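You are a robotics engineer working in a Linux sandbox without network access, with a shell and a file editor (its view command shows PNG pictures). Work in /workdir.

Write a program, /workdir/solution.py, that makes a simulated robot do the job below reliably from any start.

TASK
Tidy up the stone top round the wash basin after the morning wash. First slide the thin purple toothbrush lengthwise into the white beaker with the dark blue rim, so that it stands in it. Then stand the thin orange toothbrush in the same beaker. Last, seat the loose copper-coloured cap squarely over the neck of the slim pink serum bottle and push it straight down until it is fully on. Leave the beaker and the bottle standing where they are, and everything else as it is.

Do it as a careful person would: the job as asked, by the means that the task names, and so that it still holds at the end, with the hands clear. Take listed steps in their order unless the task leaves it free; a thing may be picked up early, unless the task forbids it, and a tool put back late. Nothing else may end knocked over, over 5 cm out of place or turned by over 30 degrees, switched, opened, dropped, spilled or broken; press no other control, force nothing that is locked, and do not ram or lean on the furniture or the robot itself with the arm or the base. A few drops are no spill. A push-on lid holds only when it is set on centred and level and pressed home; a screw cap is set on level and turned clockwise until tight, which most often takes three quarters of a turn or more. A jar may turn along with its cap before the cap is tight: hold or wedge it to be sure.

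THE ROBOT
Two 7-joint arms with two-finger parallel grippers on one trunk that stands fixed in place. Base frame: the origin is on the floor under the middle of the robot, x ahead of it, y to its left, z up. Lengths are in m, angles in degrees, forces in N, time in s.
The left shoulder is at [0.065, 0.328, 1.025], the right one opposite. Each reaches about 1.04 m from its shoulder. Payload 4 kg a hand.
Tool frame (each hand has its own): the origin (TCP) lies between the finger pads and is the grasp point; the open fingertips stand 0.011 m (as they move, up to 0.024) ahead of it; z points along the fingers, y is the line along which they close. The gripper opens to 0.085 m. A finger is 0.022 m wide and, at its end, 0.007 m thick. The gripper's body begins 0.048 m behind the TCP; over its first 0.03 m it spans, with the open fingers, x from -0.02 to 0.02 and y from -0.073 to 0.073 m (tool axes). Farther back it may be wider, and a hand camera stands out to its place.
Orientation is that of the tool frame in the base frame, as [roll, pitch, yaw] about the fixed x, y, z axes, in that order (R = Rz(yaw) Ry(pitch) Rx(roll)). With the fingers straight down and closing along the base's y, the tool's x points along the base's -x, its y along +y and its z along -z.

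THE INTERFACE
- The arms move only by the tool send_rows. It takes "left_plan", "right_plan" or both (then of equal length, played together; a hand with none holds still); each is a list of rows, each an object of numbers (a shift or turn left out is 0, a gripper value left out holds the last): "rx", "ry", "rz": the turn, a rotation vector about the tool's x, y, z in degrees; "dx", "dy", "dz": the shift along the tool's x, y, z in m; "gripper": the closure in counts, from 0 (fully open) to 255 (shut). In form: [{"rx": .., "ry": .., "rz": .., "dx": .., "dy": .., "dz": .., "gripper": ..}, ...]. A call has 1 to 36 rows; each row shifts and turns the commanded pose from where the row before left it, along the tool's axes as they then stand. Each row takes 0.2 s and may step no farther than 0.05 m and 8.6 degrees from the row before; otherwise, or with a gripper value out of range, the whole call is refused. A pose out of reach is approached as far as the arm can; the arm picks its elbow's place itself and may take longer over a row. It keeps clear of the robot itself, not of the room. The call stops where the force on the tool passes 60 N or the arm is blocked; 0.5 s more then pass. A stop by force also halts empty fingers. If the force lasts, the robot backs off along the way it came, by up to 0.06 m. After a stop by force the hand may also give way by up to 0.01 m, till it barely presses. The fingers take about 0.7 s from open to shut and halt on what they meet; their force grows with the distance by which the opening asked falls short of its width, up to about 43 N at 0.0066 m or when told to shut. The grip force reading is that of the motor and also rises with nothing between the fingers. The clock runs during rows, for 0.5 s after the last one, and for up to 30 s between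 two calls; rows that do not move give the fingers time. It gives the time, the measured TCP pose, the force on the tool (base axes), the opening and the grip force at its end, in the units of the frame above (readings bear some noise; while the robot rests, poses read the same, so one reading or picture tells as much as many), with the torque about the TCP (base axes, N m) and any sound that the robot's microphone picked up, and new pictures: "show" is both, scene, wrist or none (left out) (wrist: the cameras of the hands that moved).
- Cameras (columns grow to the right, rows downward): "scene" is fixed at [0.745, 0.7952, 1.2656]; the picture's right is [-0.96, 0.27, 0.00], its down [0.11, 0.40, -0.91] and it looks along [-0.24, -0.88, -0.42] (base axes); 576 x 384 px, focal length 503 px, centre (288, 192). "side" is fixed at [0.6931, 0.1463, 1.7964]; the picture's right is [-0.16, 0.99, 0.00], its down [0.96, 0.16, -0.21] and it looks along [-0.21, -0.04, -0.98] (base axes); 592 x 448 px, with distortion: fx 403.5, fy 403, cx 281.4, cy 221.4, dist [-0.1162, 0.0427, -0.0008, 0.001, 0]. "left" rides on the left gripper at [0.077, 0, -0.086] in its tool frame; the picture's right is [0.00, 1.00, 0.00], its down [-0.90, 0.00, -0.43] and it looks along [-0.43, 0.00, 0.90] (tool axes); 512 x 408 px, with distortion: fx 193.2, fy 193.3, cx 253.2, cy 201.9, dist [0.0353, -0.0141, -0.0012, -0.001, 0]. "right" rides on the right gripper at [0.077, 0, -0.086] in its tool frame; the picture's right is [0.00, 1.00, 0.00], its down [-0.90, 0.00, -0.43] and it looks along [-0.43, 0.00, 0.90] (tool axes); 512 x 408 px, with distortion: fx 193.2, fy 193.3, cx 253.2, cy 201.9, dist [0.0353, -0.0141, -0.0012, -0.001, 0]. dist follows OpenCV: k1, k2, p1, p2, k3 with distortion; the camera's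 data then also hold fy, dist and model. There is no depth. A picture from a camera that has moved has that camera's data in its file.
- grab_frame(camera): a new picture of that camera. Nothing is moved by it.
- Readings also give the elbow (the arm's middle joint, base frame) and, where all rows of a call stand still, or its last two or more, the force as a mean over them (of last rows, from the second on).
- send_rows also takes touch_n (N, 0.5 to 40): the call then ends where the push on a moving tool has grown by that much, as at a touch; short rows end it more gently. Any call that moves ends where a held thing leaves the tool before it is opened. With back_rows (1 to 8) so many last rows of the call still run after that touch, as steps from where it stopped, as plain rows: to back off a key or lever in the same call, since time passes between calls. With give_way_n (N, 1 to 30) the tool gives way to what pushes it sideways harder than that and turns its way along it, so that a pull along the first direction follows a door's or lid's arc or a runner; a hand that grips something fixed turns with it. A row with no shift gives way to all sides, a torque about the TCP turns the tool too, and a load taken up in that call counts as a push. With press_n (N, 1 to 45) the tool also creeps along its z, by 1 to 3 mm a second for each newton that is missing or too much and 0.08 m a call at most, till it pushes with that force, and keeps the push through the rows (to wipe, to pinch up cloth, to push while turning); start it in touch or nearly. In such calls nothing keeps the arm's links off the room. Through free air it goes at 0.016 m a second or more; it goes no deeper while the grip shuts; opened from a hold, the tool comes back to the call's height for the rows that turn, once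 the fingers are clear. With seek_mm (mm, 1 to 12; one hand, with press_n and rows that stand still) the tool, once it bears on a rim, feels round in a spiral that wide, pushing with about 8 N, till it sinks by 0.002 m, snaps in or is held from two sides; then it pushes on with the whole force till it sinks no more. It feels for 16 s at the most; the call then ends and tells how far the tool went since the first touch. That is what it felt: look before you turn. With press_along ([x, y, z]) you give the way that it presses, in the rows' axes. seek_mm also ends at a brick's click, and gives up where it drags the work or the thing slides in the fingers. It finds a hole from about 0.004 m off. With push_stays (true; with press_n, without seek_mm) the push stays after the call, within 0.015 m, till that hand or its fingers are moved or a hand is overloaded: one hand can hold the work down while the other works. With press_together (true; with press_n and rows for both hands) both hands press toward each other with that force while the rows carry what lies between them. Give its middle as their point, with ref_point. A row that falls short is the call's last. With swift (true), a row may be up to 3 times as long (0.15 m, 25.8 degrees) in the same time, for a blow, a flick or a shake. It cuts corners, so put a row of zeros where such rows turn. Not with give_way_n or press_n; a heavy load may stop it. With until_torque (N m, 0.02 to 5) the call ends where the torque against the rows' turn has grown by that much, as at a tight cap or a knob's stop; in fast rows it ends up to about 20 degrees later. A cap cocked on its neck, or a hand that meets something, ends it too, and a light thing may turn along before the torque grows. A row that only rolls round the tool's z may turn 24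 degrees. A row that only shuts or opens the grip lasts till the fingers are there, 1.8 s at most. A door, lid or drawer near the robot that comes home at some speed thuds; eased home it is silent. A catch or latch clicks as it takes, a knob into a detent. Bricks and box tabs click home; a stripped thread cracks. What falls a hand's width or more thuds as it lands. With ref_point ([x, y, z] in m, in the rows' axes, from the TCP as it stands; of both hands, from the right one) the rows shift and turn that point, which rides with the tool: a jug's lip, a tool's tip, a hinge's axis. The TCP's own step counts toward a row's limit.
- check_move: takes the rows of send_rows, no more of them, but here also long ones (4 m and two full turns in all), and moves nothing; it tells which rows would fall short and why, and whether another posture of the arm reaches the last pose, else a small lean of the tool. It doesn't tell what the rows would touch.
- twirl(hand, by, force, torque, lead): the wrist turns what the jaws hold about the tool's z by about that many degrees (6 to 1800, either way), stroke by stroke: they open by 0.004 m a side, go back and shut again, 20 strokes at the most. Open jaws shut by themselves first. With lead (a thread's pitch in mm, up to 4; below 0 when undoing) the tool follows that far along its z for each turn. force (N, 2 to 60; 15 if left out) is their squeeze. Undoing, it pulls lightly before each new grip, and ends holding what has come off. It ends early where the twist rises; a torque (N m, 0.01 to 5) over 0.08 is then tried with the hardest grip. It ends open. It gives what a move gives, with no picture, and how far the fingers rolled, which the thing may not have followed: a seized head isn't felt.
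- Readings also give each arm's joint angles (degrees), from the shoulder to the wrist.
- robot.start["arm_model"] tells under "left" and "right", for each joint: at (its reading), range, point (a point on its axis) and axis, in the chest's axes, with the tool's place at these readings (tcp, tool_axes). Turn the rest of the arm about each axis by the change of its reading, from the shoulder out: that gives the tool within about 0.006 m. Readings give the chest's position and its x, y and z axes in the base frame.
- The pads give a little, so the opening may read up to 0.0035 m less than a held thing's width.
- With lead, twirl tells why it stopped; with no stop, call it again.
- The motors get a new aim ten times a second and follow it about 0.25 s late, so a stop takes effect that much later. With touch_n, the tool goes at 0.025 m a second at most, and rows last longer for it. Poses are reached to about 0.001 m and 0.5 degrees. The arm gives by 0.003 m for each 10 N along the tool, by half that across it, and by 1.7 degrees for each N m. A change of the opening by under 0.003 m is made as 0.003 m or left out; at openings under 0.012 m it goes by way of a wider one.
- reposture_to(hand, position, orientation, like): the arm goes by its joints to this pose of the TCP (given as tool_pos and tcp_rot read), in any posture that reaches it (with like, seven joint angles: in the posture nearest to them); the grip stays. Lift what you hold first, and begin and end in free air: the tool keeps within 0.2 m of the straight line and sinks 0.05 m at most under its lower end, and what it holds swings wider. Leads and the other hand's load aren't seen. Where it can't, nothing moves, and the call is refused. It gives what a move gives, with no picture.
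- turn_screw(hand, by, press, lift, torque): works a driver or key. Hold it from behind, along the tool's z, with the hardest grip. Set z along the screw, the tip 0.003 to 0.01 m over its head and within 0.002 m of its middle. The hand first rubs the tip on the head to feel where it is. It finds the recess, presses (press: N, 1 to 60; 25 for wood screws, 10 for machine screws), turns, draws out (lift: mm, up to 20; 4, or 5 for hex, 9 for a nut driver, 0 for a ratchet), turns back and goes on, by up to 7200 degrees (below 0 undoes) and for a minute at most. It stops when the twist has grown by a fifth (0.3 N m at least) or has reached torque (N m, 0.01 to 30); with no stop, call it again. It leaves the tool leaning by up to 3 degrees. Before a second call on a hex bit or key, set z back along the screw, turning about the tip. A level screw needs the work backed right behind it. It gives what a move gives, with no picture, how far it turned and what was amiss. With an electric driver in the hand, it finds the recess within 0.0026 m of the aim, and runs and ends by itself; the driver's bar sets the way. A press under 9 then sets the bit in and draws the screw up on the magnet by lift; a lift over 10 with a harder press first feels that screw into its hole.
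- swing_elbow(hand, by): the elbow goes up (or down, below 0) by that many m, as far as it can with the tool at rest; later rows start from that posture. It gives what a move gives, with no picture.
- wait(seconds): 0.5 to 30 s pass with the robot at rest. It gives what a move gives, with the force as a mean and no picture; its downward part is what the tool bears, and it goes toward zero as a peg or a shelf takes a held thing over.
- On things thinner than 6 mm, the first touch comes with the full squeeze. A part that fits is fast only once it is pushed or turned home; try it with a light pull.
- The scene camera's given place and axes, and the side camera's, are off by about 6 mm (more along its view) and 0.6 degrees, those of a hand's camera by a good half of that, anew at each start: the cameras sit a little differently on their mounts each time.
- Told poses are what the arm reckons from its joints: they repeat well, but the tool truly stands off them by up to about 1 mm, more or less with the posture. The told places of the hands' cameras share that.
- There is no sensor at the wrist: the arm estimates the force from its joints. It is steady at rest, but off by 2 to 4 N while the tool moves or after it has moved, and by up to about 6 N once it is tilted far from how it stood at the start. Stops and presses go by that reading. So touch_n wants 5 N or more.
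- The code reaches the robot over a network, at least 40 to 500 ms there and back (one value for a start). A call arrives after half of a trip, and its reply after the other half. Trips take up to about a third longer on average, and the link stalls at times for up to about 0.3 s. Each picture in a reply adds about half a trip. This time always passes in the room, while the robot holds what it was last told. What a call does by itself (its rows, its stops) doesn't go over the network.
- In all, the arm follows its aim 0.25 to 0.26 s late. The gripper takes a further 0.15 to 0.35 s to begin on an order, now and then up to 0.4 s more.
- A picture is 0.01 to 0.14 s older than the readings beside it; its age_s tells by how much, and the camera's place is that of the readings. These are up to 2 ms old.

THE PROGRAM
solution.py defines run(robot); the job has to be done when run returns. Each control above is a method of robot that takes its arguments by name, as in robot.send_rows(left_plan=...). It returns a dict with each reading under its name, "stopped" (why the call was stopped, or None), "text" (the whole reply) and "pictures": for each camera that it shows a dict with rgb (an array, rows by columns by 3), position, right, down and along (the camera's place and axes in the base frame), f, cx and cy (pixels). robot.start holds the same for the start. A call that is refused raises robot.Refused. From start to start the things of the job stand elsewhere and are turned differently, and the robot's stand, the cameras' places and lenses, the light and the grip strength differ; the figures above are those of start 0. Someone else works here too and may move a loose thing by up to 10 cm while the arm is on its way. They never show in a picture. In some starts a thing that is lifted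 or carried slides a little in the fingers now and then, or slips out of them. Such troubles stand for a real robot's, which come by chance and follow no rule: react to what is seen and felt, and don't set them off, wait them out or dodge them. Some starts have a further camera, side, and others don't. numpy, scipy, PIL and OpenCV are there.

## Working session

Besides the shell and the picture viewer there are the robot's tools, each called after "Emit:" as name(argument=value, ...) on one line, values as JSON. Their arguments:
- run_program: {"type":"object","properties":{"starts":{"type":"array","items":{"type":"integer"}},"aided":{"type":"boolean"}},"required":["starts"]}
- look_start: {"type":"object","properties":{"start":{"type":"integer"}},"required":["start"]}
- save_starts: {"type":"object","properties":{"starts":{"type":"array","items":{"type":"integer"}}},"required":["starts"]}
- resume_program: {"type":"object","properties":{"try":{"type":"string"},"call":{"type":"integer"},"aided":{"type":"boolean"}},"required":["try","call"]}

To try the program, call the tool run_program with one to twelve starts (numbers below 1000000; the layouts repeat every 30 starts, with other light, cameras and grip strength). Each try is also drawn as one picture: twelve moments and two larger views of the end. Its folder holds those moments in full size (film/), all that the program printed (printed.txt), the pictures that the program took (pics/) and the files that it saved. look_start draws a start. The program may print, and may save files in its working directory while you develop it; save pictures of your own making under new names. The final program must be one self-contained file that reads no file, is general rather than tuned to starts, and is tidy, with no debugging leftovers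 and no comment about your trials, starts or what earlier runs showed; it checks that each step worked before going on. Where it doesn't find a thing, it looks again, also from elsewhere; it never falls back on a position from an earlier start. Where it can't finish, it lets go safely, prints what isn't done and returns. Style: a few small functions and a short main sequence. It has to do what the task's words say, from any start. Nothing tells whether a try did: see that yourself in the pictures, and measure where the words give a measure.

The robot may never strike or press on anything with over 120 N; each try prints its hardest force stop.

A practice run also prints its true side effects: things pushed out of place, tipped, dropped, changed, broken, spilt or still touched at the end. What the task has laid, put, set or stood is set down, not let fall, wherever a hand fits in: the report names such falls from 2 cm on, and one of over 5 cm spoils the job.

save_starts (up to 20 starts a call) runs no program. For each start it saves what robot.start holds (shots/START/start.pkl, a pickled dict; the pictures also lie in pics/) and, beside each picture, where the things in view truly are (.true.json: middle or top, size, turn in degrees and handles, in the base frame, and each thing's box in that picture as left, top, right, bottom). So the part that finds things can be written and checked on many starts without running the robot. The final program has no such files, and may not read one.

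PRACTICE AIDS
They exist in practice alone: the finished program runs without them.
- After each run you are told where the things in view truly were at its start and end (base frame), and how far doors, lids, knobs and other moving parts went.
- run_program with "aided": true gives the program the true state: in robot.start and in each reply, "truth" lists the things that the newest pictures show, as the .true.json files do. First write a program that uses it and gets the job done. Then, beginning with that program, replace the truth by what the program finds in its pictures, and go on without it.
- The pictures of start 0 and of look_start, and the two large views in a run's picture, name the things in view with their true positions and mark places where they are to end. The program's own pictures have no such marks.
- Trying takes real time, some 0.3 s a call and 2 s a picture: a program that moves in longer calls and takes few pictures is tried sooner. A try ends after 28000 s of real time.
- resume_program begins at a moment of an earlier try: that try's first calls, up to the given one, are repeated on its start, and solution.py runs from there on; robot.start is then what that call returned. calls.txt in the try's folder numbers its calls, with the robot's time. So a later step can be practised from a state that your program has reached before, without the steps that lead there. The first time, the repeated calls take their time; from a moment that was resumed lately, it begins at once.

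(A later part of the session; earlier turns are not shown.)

```bash
cd /workdir && ls && wc -l src/*.py spy.py spy_run.py && cat build.sh
```

```text
__pycache__
aided_main.py
build.sh
cstat.py
dev.py
ev.py
exp1.py
exp2.py
exp_main.py
lib.py
mont.py
pics
runs
shots
solution.py
spy.py
spy_run.py
src
start0
summ.py
t1.py
t2.py
tmp
  205 src/a_base.py
  125 src/b_see.py
  143 src/b_things.py
  130 src/c_plan.py
  134 src/d_arm.py
  227 src/e_job.py
   31 spy.py
   28 spy_run.py
 1023 total
#!/bin/sh
# usage: build.sh [aided|spy|final]
cd /workdir
case "$1" in
 aided) cat src/a_base.py src/b_see.py src/c_plan.py src/d_arm.py spy.py aided_main.py > solution.py;;
 spy) cat src/*.py spy.py spy_run.py > solution.py;;
 *) cat src/*.py > solution.py;;
esac
python3 -m py_compile solution.py && wc -l solution.py
```

```bash
cd /workdir && cat src/a_base.py src/b_see.py
```

```text
"""Stand two toothbrushes in the beaker, then push the cap onto the serum bottle.

A pose is a 4x4 matrix in the base frame; most helpers also take stacks of them.
A brush's frame starts at its tail, with x towards its head.
"""
from itertools import product

import cv2
import numpy as np
from scipy.interpolate import interp1d
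from scipy.ndimage import map_coordinates
from scipy.spatial.transform import Rotation, Slerp

# Sizes of the things, in m.
COUNTER = 0.804
BRUSH_LENGTH, HANDLE_LENGTH, HANDLE_RADIUS = 0.18, 0.153, 0.0055
BEAKER_RADIUS, BEAKER_HEIGHT, BEAKER_FLOOR = 0.049, 0.105, 0.004
BOTTLE_RADIUS, BOTTLE_HEIGHT, SHOULDER_HEIGHT = 0.022, 0.135, 0.105
CAP_RADIUS, CAP_HEIGHT = 0.022, 0.055
ROUND = {"beaker": (BEAKER_RADIUS, BEAKER_HEIGHT), "bottle": (BOTTLE_RADIUS, BOTTLE_HEIGHT), "cap": (CAP_RADIUS, CAP_HEIGHT)}
BRUSHES = ("purple", "orange")

# The robot.
SIDES = {"left": 1, "right": -1}
UPPER_ARM, FOREARM, HAND = 0.4208, 0.3144, 0.3095
FINGERTIP = 0.024
UP = np.array([0.0, 0.0, 1.0])
HOVER = 0.07 * UP


class Setback(Exception):
    """A step did not work out and may be tried again."""


# ---------------------------------------------------------------- geometry

def norm(v):
    return np.linalg.norm(v, axis=-1)


def unit(v):
    return v / norm(v)[..., None]


def heading(degrees):
    a = np.radians(degrees)
    return np.stack([np.cos(a), np.sin(a), 0 * a], -1)


def bearing(v):
    return np.degrees(np.arctan2(v[..., 1], v[..., 0]))


def at_height(point, z):
    return np.asarray(point)[..., :3] * [1, 1, 0] + UP * z


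def pose(position=(0, 0, 0), axes="z", angles=0):
    """Pose from a position and Euler angles in degrees; both may be stacks."""
    return join(position, Rotation.from_euler(axes, angles, degrees=True).as_matrix())


def join(position, rotation):
    position = np.asarray(position, float)
    T = np.zeros(np.broadcast_shapes(position.shape[:-1], rotation.shape[:-2]) + (4, 4))
    T[..., :3, :3], T[..., :3, 3], T[..., 3, 3] = rotation, position, 1
    return T


def origin(T):
    return T[..., :3, 3]


def shifted(T, by):
    return join(origin(T) + by, T[..., :3, :3])


def apply(T, points):
    return np.asarray(points) @ np.swapaxes(T[..., :3, :3], -1, -2) + origin(T)[..., None, :]


def gap(A, B):
    """Distance and angle between two poses."""
    turn = Rotation.from_matrix(A[:3, :3].T @ B[:3, :3])
    return norm(origin(A) - origin(B)), np.degrees(turn.magnitude())


def pointing(position, yaw, tilt):
    """Tool pose with the camera towards yaw and the fingers tilted that way from straight down."""
    yaw, tilt = np.broadcast_arrays(yaw, tilt)
    return pose(position, "ZYX", np.stack([yaw, -tilt, 0 * yaw + 180], -1))


def brush_pose(tail, axis):
    axis = unit(axis)
    return pose(tail, "ZY", np.stack([bearing(axis), -np.degrees(np.arcsin(axis[..., 2]))], -1))


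def along_brush(brush, distances):
    return apply(brush, np.outer(distances, [1, 0, 0]))


def excess(value, limit):
    return np.maximum(value - limit, 0)


# ---------------------------------------------------------------- reach and clearance

def shoulder(side):
    return np.array([0.06, 0.33 * SIDES[side], 1.025])


def posture(side, T):
    """Joint angles with the elbow up, and the distance from shoulder to wrist."""
    wrist = origin(T) - HAND * T[..., :3, 2] - shoulder(side)
    span = norm(wrist)
    bend = np.arccos(np.clip((span**2 - UPPER_ARM**2 - FOREARM**2) / (2 * UPPER_ARM * FOREARM), -1, 1))
    lean = np.arccos(wrist[..., 2] / span) - np.arctan2(FOREARM * np.sin(bend), UPPER_ARM + FOREARM * np.cos(bend))
    swing = np.radians(bearing(wrist))
    forearm = Rotation.from_euler("ZY", np.stack([swing, lean + bend], -1).reshape(-1, 2)).as_matrix()
    M = np.swapaxes(forearm.reshape(span.shape + (3, 3)), -1, -2) @ T[..., :3, :3]
    roll = np.arctan2(M[..., 1, 2], M[..., 0, 2])
    flex = np.arccos(np.clip(M[..., 2, 2], -1, 1))
    spin = np.arctan2(-M[..., 2, 1], M[..., 2, 0])
    flip = np.abs(roll) > np.radians(100)
    roll, spin = (a - flip * np.sign(a) * np.pi for a in (roll, spin))
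    s = -SIDES[side]
    joints = [s * swing, lean, 0 * lean, bend, -s * roll, np.where(flip, -flex, flex), -s * spin]
    return np.degrees(np.stack(joints, -1)), span


def strain(side, T):
    """Cost of a pose for the arm: near 0 when easy, 10 or more when out of reach."""
    q, span = posture(side, T)
    flex, spin = np.abs(q[..., 5]), np.abs(q[..., 6])
    soft = ((excess(span, 0.67) / 0.03) ** 2 + excess(0.36, span) / 0.05 + excess(20, flex) / 20 + excess(flex, 100) / 20
            + excess(spin, 125) / 25 + np.abs(q[..., 4]) / 200 + excess(-q[..., 1], 5) / 15)
    return soft + 10 * ((span > 0.715) | (span < 0.28) | (flex > 112) | (spin > 160))


def hand_spheres(opening):
    """Spheres (x, y, z, radius) in the tool frame that cover the hand and its camera."""
    w = opening / 2
    half = [(x, w + 0.004, z, 0.006) for x in (-0.006, 0.006) for z in (0.012, -0.002)]
    half += [(0, w + 0.012, -0.02, 0.014), (0, 0.036 + 0.4 * w, -0.05, 0.016), (0, 0.04 + 0.3 * w, -0.072, 0.017),
             (0.006, 0.012 + 0.4 * w, -0.05, 0.015), (-0.006, 0.012 + 0.4 * w, -0.05, 0.015), (0.048, 0.024, -0.175, 0.028)]
    middle = [(0, 0, -0.095, 0.04), (-0.042, 0, -0.103, 0.025), (0.055, 0, -0.11, 0.015), (0.084, 0, -0.1, 0.024)]
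    middle += [(0, 0, -z, 0.048) for z in (0.14, 0.19, 0.25, 0.31)]
    return np.array(half + [(x, -y, z, r) for x, y, z, r in half] + middle)


def clearance(T, spheres, posts):
    """Least distance of the spheres from upright posts (x, y, radius, top)."""
    centres = apply(T, spheres[:, :3])
    least = np.full(T.shape[:-2], 1.0)
    for x, y, radius, top in posts:
        aside = norm(centres[..., :2] - (x, y)) - radius
        above = centres[..., 2] - top
        apart = np.hypot(excess(aside, 0), excess(above, 0)) + np.minimum(np.maximum(aside, above), 0)
        least = np.minimum(least, (apart - spheres[:, 3]).min(-1))
    return least


def crowding(distance):
    """Cost of passing something at this distance: 10 or more for a touch."""
    return (excess(0.025, distance) / 0.012) ** 2 + 10 * (distance < 0.002)


def reachable(side, T):
    """The poses themselves, or else with the fingers tilted outwards just so far that the arm gets there."""
    across = unit(np.cross(origin(T) - shoulder(side), UP))
    for _ in range(70):
        far = posture(side, T)[1] > 0.715
        T = join(origin(T), Rotation.from_rotvec(across * far[..., None], degrees=True).as_matrix() @ T[..., :3, :3])
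    return T


def tilting(direction):
    """The shortest turn from straight down to this direction."""
    axis = np.cross(-UP, direction)
    angle = np.arctan2(norm(axis), -direction[..., 2])
    return Rotation.from_rotvec(axis * (angle / np.maximum(norm(axis), 1e-9))[..., None]).as_matrix()


def winding(side, T, joint7):
    """The tool's yaw, in the turn that goes with this angle of the last joint."""
    yaw = bearing(tilting(T[:3, 2]).T @ T[:3, 0])
    about = bearing(origin(T) - shoulder(side)) - SIDES[side] * joint7
    return about + (yaw - about + 180) % 360 - 180


def route(side, start, joint7, goal, spheres, posts):
    """Poses along the way to a goal, no higher than it takes to pass well over the posts."""
    share = np.linspace(0, 1, 60)[:, None]
    yaw = np.linspace(winding(side, start, joint7), winding(side, goal, posture(side, goal)[0][6]), len(share))
    turns = tilting(unit(start[:3, 2] * (1 - share) + goal[:3, 2] * share)) @ pointing((0, 0, 0), yaw, 0)[:, :3, :3]
    T = join(origin(start) * (1 - share) + origin(goal) * share, turns)
    centres = apply(T, spheres[:, :3])
    lift = np.zeros(len(T))
    for x, y, radius, top in posts + [(0, 0, 9, COUNTER + 0.02)]:
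        near = norm(centres[..., :2] - (x, y)) < radius + spheres[:, 3] + 0.035
        lift = np.maximum(lift, (near * (top + 0.025 + spheres[:, 3] - centres[..., 2])).max(1))
    stride = norm(origin(goal) - origin(start)) + 0.002 * gap(start, goal)[1]
    lift = (lift - stride * np.abs(share - share.T)).max(1)
    return [*reachable(side, shifted(T, lift[:, None] * UP)), goal]


# ---------------------------------------------------------------- pictures

def ramp(value, low, high):
    return np.clip((value - low) / (high - low), 0, 1)


def lookup(image, pixels):
    """Interpolated values of an image at (column, row) pairs; 0 outside."""
    return map_coordinates(image, [pixels[..., 1], pixels[..., 0]], order=1)


class View:
    """One picture with its camera, and layers that tell what each pixel looks like."""

    def __init__(self, picture):
        self.eye = np.asarray(picture["position"], float)
        self.axes = np.array([picture[name] for name in ("right", "down", "along")], float)
        self.focal = np.array([picture["f"], picture.get("fy", picture["f"])])
        self.centre = np.array([picture["cx"], picture["cy"]])
        self.dist = np.asarray(picture.get("dist", np.zeros(5)), float)
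        rgb = cv2.GaussianBlur(np.float32(picture["rgb"]) / 255, (0, 0), 0.7)
        red, green, _ = cv2.split(rgb)
        hue, sat, value = cv2.split(cv2.cvtColor(rgb, cv2.COLOR_RGB2HSV))

        def tint(middle, spread, least_sat, least_value):
            off = np.abs((hue - middle + 180) % 360 - 180)
            return (ramp(off, 1.3 * spread, 0.8 * spread) * ramp(sat, 0.7 * least_sat, 1.3 * least_sat)
                    * ramp(value, 0.7 * least_value, 1.3 * least_value))

        grain = np.sqrt(np.abs(cv2.cornerMinEigenVal(np.log(rgb.mean(2) + 0.06), 3)))
        grain = cv2.medianBlur(np.uint8(np.clip(grain * 2000, 0, 255)), 9) / 2000
        mean = cv2.blur(rgb, (7, 7))
        neutral = (mean.min(2) > 0.7 * mean.max(2)) & (mean[..., 0] < 1.25 * mean[..., 2]) & (mean.mean(2) > 0.1)
        self.layers = {
            "purple": tint(263, 20, 0.24, 0.18), "orange": tint(27, 13, 0.42, 0.2),
            "pink": tint(345, 20, 0.16, 0.2),
            "light": 2 * np.log(cv2.GaussianBlur(rgb.min(2), (0, 0), 1) + 0.1),
            "warm": ramp((red - green) / (red + green + 0.06), 0.02, 0.13),
            "stone": np.float32(neutral & (grain > 0.021)),
        }

    def project(self, points):
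        local = (points - self.eye) @ self.axes.T
        x, y = np.moveaxis(local[..., :2] / np.maximum(local[..., 2:], 1e-3), -1, 0)
        k1, k2, p1, p2, k3 = self.dist
        r = x * x + y * y
        gain = 1 + r * (k1 + r * (k2 + r * k3))
        bent = np.stack([x * gain + 2 * p1 * x * y + p2 * (r + 2 * x * x),
                         y * gain + 2 * p2 * x * y + p1 * (r + 2 * y * y)], -1)
        return np.where((r < 3)[..., None], bent * self.focal + self.centre, -99)

    def sample(self, layer, points):
        return lookup(self.layers[layer], self.project(points))


class Room:
    """What is known so far: where the stone top is and where the things are."""

    CELL = 0.008
    CORNER = np.array([-0.3, -1.2, COUNTER])

    def __init__(self, scene_eye):
        self.scene_eye = np.asarray(scene_eye)
        self.cells = self.CORNER + self.CELL * np.moveaxis(np.mgrid[:190, :300, :1], 0, -1)[:, :, 0]
        self.stone = self.top = self.open = None
        self.things, self.standing = {}, set()

    def map_stone(self, views):
        """Map the speckled stone. All that lies between the robot and stone is open to the arms."""
        votes = sum(view.sample("stone", self.cells) * (unit(view.eye - self.cells)[..., 2] > 0.4) for view in views)
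        stone = cv2.morphologyEx(np.uint8(votes > min(1.2, 0.6 * votes.max())), cv2.MORPH_OPEN, np.ones((4, 4)))
        count, labels, stats, _ = cv2.connectedComponentsWithStats(stone)
        if count < 2:
            raise Setback("the stone top is not in view")
        self.stone = np.uint8(labels == 1 + stats[1:, cv2.CC_STAT_AREA].argmax())
        hull = cv2.fillConvexPoly(np.zeros_like(stone), cv2.convexHull(cv2.findNonZero(self.stone)), 1)
        self.top = self.cells[cv2.dilate(hull, np.ones((5, 5))) > 0]
        free = np.uint8(norm(self.cells[..., :2]) < 0.45)
        border = cv2.findContours(self.stone, cv2.RETR_EXTERNAL, cv2.CHAIN_APPROX_NONE)[0][0][:, 0]
        for side, point in product(SIDES, border.tolist()):
            cv2.line(free, np.int32(self.index(shoulder(side))).tolist(), point, 1, 2)
        self.open = self.inset(free) - self.inset(1 - free)

    def index(self, points):
        return (points - self.CORNER)[..., 1::-1] / self.CELL

    def inset(self, mask):
        return cv2.distanceTransform(mask, cv2.DIST_L2, 3) * self.CELL

    def open_distance(self, points):
        return lookup(self.open, self.index(points))

    def middle(self):
        return self.cells[(self.stone > 0) & (norm(self.cells[..., :2]) < 1.05)].mean(0)

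    def place(self, name):
        """The foot of a round thing, or the middle of a brush."""
        return along_brush(self.things[name], [BRUSH_LENGTH / 2 * (name in BRUSHES)])[0]

    def around(self, name, radius=0.14):
        return self.cells[norm((self.cells - self.place(name))[..., :2]) < radius]

    def posts(self, without=()):
        """The things a hand has to keep off, as upright posts (x, y, radius, top)."""
        posts = [(*self.place(name)[:2], radius, self.place(name)[2] + height) for name, (radius, height) in ROUND.items()
                 if name in self.things and name not in without]
        for colour in self.standing:
            posts += [(x, y, 0.011, z + 0.008) for x, y, z in along_brush(self.things[colour], (0.13, 0.155, 0.18))]
        return posts

    def free_spots(self, colour):
        """Poses in which this brush would lie wholly on bare stone, and how far from its edges."""
        inset = self.inset(cv2.morphologyEx(self.stone, cv2.MORPH_CLOSE, np.ones((5, 5))))
        middles = self.cells[::4, ::4][(inset[::4, ::4] > 0.04) & (norm(self.cells[::4, ::4, :2]) < 0.9)]
        axes = heading(np.arange(0, 360, 20))
        spots = brush_pose(middles[:, None] - axes * BRUSH_LENGTH / 2 + HANDLE_RADIUS * UP, axes).reshape(-1, 4, 4)
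        shafts = along_brush(spots, np.linspace(0, BRUSH_LENGTH, 7))
        taken = [along_brush(thing, np.array([0, 0.09, 0.18]) * (name in BRUSHES))
                 for name, thing in self.things.items() if name != colour]
        apart = norm((shafts[:, :, None] - np.concatenate(taken))[..., :2]).min((1, 2))
        margin = lookup(inset, self.index(shafts)).min(1)
        free = (margin > 0.028) & (apart > 0.08)
        return spots[free], margin[free]
```

```bash
cd /workdir && cat src/b_things.py src/c_plan.py
```

```text
# ---------------------------------------------------------------- finding things

def climb(score, start, steps, reach=2, rounds=5):
    """The numbers near the start that score best, by an ever finer grid search, and their score."""
    best = np.array(start, float)
    for k in range(rounds):
        span = reach if k == 0 else 2
        trials = best + np.array(list(product(range(-span, span + 1), repeat=len(best)))) * steps / 2**k
        scores = score(trials)
        best = trials[scores.argmax()]
    return best, scores.max()


WAYS = heading(np.arange(0, 360, 15))


def outline(view, layer, tops, radius, depth, margin, foot_radius=None):
    """How sharply a layer ends at the outline of an upright round thing with its top at these places."""
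    top = tops[:, None] + radius * WAYS
    foot = tops[:, None] + (foot_radius or radius) * WAYS - depth * UP
    foot = view.eye + (foot - view.eye) * (view.eye[2] - top[..., 2:]) / (view.eye[2] - foot[..., 2:])
    edge = np.where(((top - foot) * WAYS).sum(-1, keepdims=True) > 0, top, foot)
    return np.tanh(view.sample(layer, edge - margin * WAYS) - view.sample(layer, edge + margin * WAYS)).mean(-1)


def share(view, layer, centres, radius):
    return view.sample(layer, centres[:, None] + radius * WAYS).mean(-1)


def beaker_match(view, feet, margin):
    return outline(view, "light", feet + BEAKER_HEIGHT * UP, BEAKER_RADIUS, BEAKER_HEIGHT, margin, 0.04)


def bottle_match(view, feet, margin):
    tops = feet + SHOULDER_HEIGHT * UP
    edge = outline(view, "warm", tops, BOTTLE_RADIUS, SHOULDER_HEIGHT, margin)
    return edge * ramp(share(view, "pink", tops - 0.01 * UP, 0.016), -0.2, 0.5)


def cap_match(view, feet, margin):
    tops = feet + CAP_HEIGHT * UP
    edge = outline(view, "warm", tops, CAP_RADIUS, 0, margin) + outline(view, "warm", tops, CAP_RADIUS, CAP_HEIGHT, margin)
    return edge / 2 * ramp(share(view, "pink", tops, 0.016), 0.9, 0.4)


MATCHES = {"beaker": beaker_match, "bottle": bottle_match, "cap": cap_match}


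def find_round(name, views, places):
    """The pose of a round thing that stands at one of these places, and how well the views agree with it."""
    def score(xy, margin=0.003):
        return sum(MATCHES[name](view, np.c_[xy, np.full(len(xy), places[0, 2])], margin) for view in views)

    spot, quality = climb(score, places[score(places[:, :2], 0.008).argmax(), :2], 0.003)
    return pose([*spot, places[0, 2]]), quality / np.sqrt(len(views))


def brush_match(view, colour, brushes):
    """How well a picture shows a coloured handle and a white head in these poses."""
    distances = np.arange(-0.018, BRUSH_LENGTH, 0.004)
    points = along_brush(brushes, distances)
    sight = points - view.eye
    across = unit(np.cross(brushes[..., None, :3, 0], sight))
    flank = across * (0.008 + 2 * norm(sight) / view.focal[0])[..., None]

    def ridge(layer):
        inside = view.sample(layer, points + 0.002 * across) + view.sample(layer, points - 0.002 * across)
        return (inside - view.sample(layer, points + flank) - view.sample(layer, points - flank)) / 2

    def mean(values, start, end):
        return values[..., (distances > start) & (distances < end)].mean(-1)

    tinted, light = ridge(colour), np.tanh(ridge("light"))
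    head = mean(light - 2 * excess(tinted, 0), HANDLE_LENGTH, 1) * mean(excess(tinted, 0), HANDLE_LENGTH - 0.02, HANDLE_LENGTH)
    return mean(tinted, 0, HANDLE_LENGTH) - 0.15 * mean(excess(tinted, 0), -1, 0) + 0.6 * head


def lying_poses(numbers):
    """Brush poses on the counter from the handle's middle (x, y) and its bearing."""
    axis = heading(numbers[..., 2])
    return brush_pose(at_height(numbers, COUNTER + HANDLE_RADIUS) - axis * HANDLE_LENGTH / 2, axis)


def find_lying(colour, views, room, places):
    """The pose in which a brush lies with its handle's middle at one of these places, and how well it shows."""
    seen = 0
    for view in views:
        fine = [view.sample(colour, room.cells + room.CELL / 4 * np.array([x, y, 2])) for x in (-1, 1) for y in (-1, 1)]
        seen = seen + cv2.dilate(np.max(fine, 0), np.ones((2, 2)))
    places = places[lookup(seen, room.index(places)) > 0.2]
    if not len(places):
        return None, 0
    angles = np.arange(0, 180, 6)
    line = places[:, None, None] + heading(angles)[:, None] * np.linspace(-0.07, 0.07, 12)[:, None]
    middle, left, right = (lookup(seen, room.index(line + k * heading(angles + 90)[:, None])) for k in (0, 0.028, -0.028))
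    scores = np.sqrt(excess(middle, np.maximum(left, right))).sum(-1)
    place, angle = np.unravel_index(scores.argmax(), scores.shape)
    fits = [[climb(lambda numbers: brush_match(view, colour, lying_poses(numbers)),
                   [*places[place, :2], angles[angle] + flip], np.array([0.008, 0.008, 4]), rounds=4)
             for view in views] for flip in (0, 180)]
    numbers, quality = max(max(fits, key=lambda way: sum(fit[1] for fit in way)), key=lambda fit: fit[1])
    return lying_poses(numbers), quality


def find_standing(colour, view, room):
    """The pose in which a brush stands in the beaker, or None if it does not."""
    def poses(numbers):
        tail = room.place("beaker") + at_height(numbers, 0.008)
        return brush_pose(tail, room.place("beaker") + at_height(numbers[..., [2, 3, 3]], BEAKER_HEIGHT) - tail)

    def score(numbers):
        outside = excess(norm(numbers[:, :2]), 0.037) + excess(norm(numbers[:, 2:]), 0.043)
        return brush_match(view, colour, poses(numbers)) - 50 * outside

    numbers, quality = climb(score, np.zeros(4), 0.009, reach=5, rounds=4)
    return poses(numbers) if quality > 0.5 else None


def find_turn(colour, view, tool, grip):
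    """By how many degrees a held brush has turned between the pads, or None if it does not show."""
    def score(numbers):
        poses = tool @ pose(numbers * [1, 0, 0] + numbers[:, [1]] * UP) @ np.linalg.inv(turned_grip(grip, numbers[:, 2]))
        return brush_match(view, colour, poses)

    numbers, quality = climb(score, np.zeros(3), np.array([0.004, 0.004, 4]), reach=7)
    return numbers[2] if quality > 0.55 else None


def turned_grip(grip, degrees):
    """The grip after the brush has turned about the line between the pads."""
    pads = (FINGERTIP - HANDLE_RADIUS) * UP
    return grip @ pose(pads, "y", degrees) @ pose(-pads)


def locate(name, views, room, places):
    """Find a thing at one of these places and note it in the room; tell whether it was found."""
    found, quality = find_lying(name, views, room, places) if name in BRUSHES else find_round(name, views, places)
    if quality > (0.5 if name in BRUSHES else 0.3):
        room.things[name] = found
        return True
    return False


# ---------------------------------------------------------------- planning

def brush_grips():
    """Ways to hold a lying brush, as tool poses in its frame, and the cost of each."""
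    along, lean, roll, flip = np.array(list(product(
        (0.05, 0.075, 0.1, 0.122, 0.134), (-30, -15, 0, 15, 30), (-20, -10, 0, 10, 20), (0, 180)))).T
    grips = pose(axes="XYZ", angles=np.stack([roll + 180, lean, flip], -1))
    corners = apply(grips, list(product((-0.011, 0.011), (-0.012, 0.012), [FINGERTIP])))
    shift = np.outer(along, [1, 0, 0]) - at_height(grips[:, :3, 2] * (FINGERTIP - HANDLE_RADIUS), 0)
    shift[:, 2] = 0.0005 - HANDLE_RADIUS - corners[..., 2].min(-1)
    cost = (lean / 25) ** 2 + (roll / 11) ** 2 + np.abs(along - 0.11) * 10
    return shifted(grips, shift), cost, along > 0.12


GRIPS, GRIP_COST, GRIP_NEAR_HEAD = brush_grips()
BRUSH_OPENING, CAP_OPENING, CAP_GRIP_HEIGHT = 0.038, 0.066, 0.043


def table_cost(side, T, opening, room, without=()):
    """Cost of coming straight down to the poses T on the counter."""
    spheres = hand_spheres(opening)
    bulky = spheres[spheres[:, 2] < -0.04]
    centres = apply(T, bulky[:, :3])
    floor = (centres[..., 2] - bulky[:, 3]).min(-1) - origin(T)[..., 2] + FINGERTIP
    unseen = excess(bulky[:, 3] + 0.02, room.open_distance(centres)).max(-1)
    return (np.maximum(strain(side, T), strain(side, shifted(T, HOVER))) + crowding(floor)
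            + crowding(clearance(T, spheres, room.posts(without))) + (unseen / 0.025) ** 2)


def lying_cost(side, T, room):
    """Cost of the poses T at a lying brush; the wrist keeps well off walls and what hangs on them."""
    wrist = origin(T) - HAND * T[..., :3, 2]
    return table_cost(side, T, BRUSH_OPENING, room) + (excess(0.15, room.open_distance(wrist)) / 0.035) ** 2


def standing_poses(room):
    """Ways for a brush to stand in the beaker, leaning a little, and the cost of each."""
    way, aside = np.array(list(product(range(0, 360, 15), (-0.02, 0, 0.02)))).T
    beaker = room.place("beaker")
    tails = beaker + BEAKER_FLOOR * UP - 0.013 * heading(way) + aside[:, None] * heading(way + 90)
    stands = brush_pose(tails, UP + 0.27 * heading(way))
    cost = 100 * np.abs(aside) * (not room.standing)
    cost += sum(excess(0.13, norm(beaker + 0.07 * heading(way) - room.place(name))) * 30 for name in ("bottle", "cap"))
    shaft = np.linspace(0, BRUSH_LENGTH, 40)
    for other in room.standing:
        apart = norm(along_brush(stands, shaft)[:, :, None] - along_brush(room.things[other], shaft)).min((1, 2))
        cost += (excess(0.022, apart) / 0.003) ** 2
    return stands, cost


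def withdrawn(T):
    """The tool drawn back level from a brush that it has let go."""
    return shifted(T, -0.045 * unit(at_height(T[..., :3, 2], 0) + 1e-9))


def plan_insertion(side, grips, room):
    """For each grip the best pose of the brush in the beaker, and its cost."""
    stands, cost = standing_poses(room)
    spins = pose(axes="x", angles=np.arange(0, 360, 15))
    stands, cost = (stands[:, None] @ spins).reshape(-1, 4, 4), np.repeat(cost, len(spins))
    T = stands @ grips[:, None]
    outward = unit(at_height(room.place("beaker") - shoulder(side), 0))
    face_on = np.abs(T[..., :3, 1] @ unit(room.place("beaker") + 0.2 * UP - room.scene_eye))
    cost = (cost + np.maximum(strain(side, T), strain(side, shifted(T, 0.15 * stands[:, :3, 0])))
            + 3 * excess(0.8, T[..., :3, 2] @ outward) + 10 * excess(T[..., 2, 2], -0.1) + 5 * excess(0.5, face_on)
            + 4 * excess(np.abs(T[..., 2, 1]), 0.1))
    fair = cost < np.minimum(cost.min(1, keepdims=True) + 5, 10)
    cost[~fair] += 10
    passed = np.stack([T[fair], withdrawn(T[fair])])
    cost[fair] += crowding(0.008 + clearance(passed, hand_spheres(BRUSH_OPENING), room.posts()).min(0))
    return stands[cost.argmin(1)], cost.min(1)


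def plan_brush(colour, room):
    """Choose hand and grip, and a place to lay the brush first if no hand can take it straight in."""
    plain = GRIP_NEAR_HEAD & (GRIP_COST < 2.6)
    insert = {side: np.full(len(GRIPS), 20.0) for side in SIDES}
    for side in SIDES:
        insert[side][plain] = plan_insertion(side, GRIPS[plain], room)[1]
    pick = {side: GRIP_COST + lying_cost(side, room.things[colour] @ GRIPS, room) for side in SIDES}
    options = [((pick[side] + insert[side]).min(), side, GRIPS[(pick[side] + insert[side]).argmin()], None) for side in SIDES]
    if min(option[0] for option in options) > 3:
        options += relay_options(colour, pick, insert, room)
    return cheapest(options)


def relay_options(colour, pick, insert, room):
    """Each hand's best way to lay the brush on free stone, from where it can go straight in."""
    spots, margin = room.free_spots(colour)
    if not len(spots):
        return []
    plain = GRIP_NEAR_HEAD & (GRIP_COST < 0.7)
    onward = np.min([(GRIP_COST[plain] + insert[side][plain] + lying_cost(
        side, spots[:, None] @ GRIPS[plain], room)).min(1) for side in SIDES], 0)
    onward += 2 * norm(origin(spots) - origin(room.things[colour])) + 20 * excess(0.06, margin)
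    best = np.argsort(onward)[:60]
    options = []
    for side in SIDES:
        grips = np.argsort(pick[side])[:12]
        cost = pick[side][grips] + onward[best, None] + lying_cost(side, spots[best, None] @ GRIPS[grips], room)
        spot, grip = np.unravel_index(cost.argmin(), cost.shape)
        options.append((cost.min() + 2, side, GRIPS[grips[grip]], spots[best[spot]]))
    return options


def seat_options(side, tilt, room):
    """Tool poses, all round the bottle, that hold the cap on it at this tilt, and their costs."""
    T = pointing(room.place("bottle") + (SHOULDER_HEIGHT + CAP_GRIP_HEIGHT) * UP, np.arange(0, 360, 10), tilt)
    reach = np.maximum(strain(side, T), strain(side, shifted(T, 0.05 * UP)))
    return T, reach + crowding(clearance(T, hand_spheres(CAP_OPENING), room.posts(without=("bottle", "cap"))))


def plan_cap(name, room):
    """Choose the hand, its grip on the cap and its tilt, which has to serve at the bottle too."""
    options = []
    for side, tilt in product(SIDES, range(-20, 66, 5)):
        grips = pointing(CAP_GRIP_HEIGHT * UP, np.arange(0, 360, 10), tilt)
        cost = table_cost(side, room.things[name] @ grips, CAP_OPENING, room, without=[name])
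        total = cost.min() + seat_options(side, tilt, room)[1].min() + ((tilt - 10) / 40) ** 2
        options.append((total, side, grips[cost.argmin()], tilt))
    return cheapest(options)


def cheapest(options):
    cost, *plan = min(options, key=lambda option: option[0])
    if cost > 16:
        raise Setback("no hand gets at it")
    return plan
```

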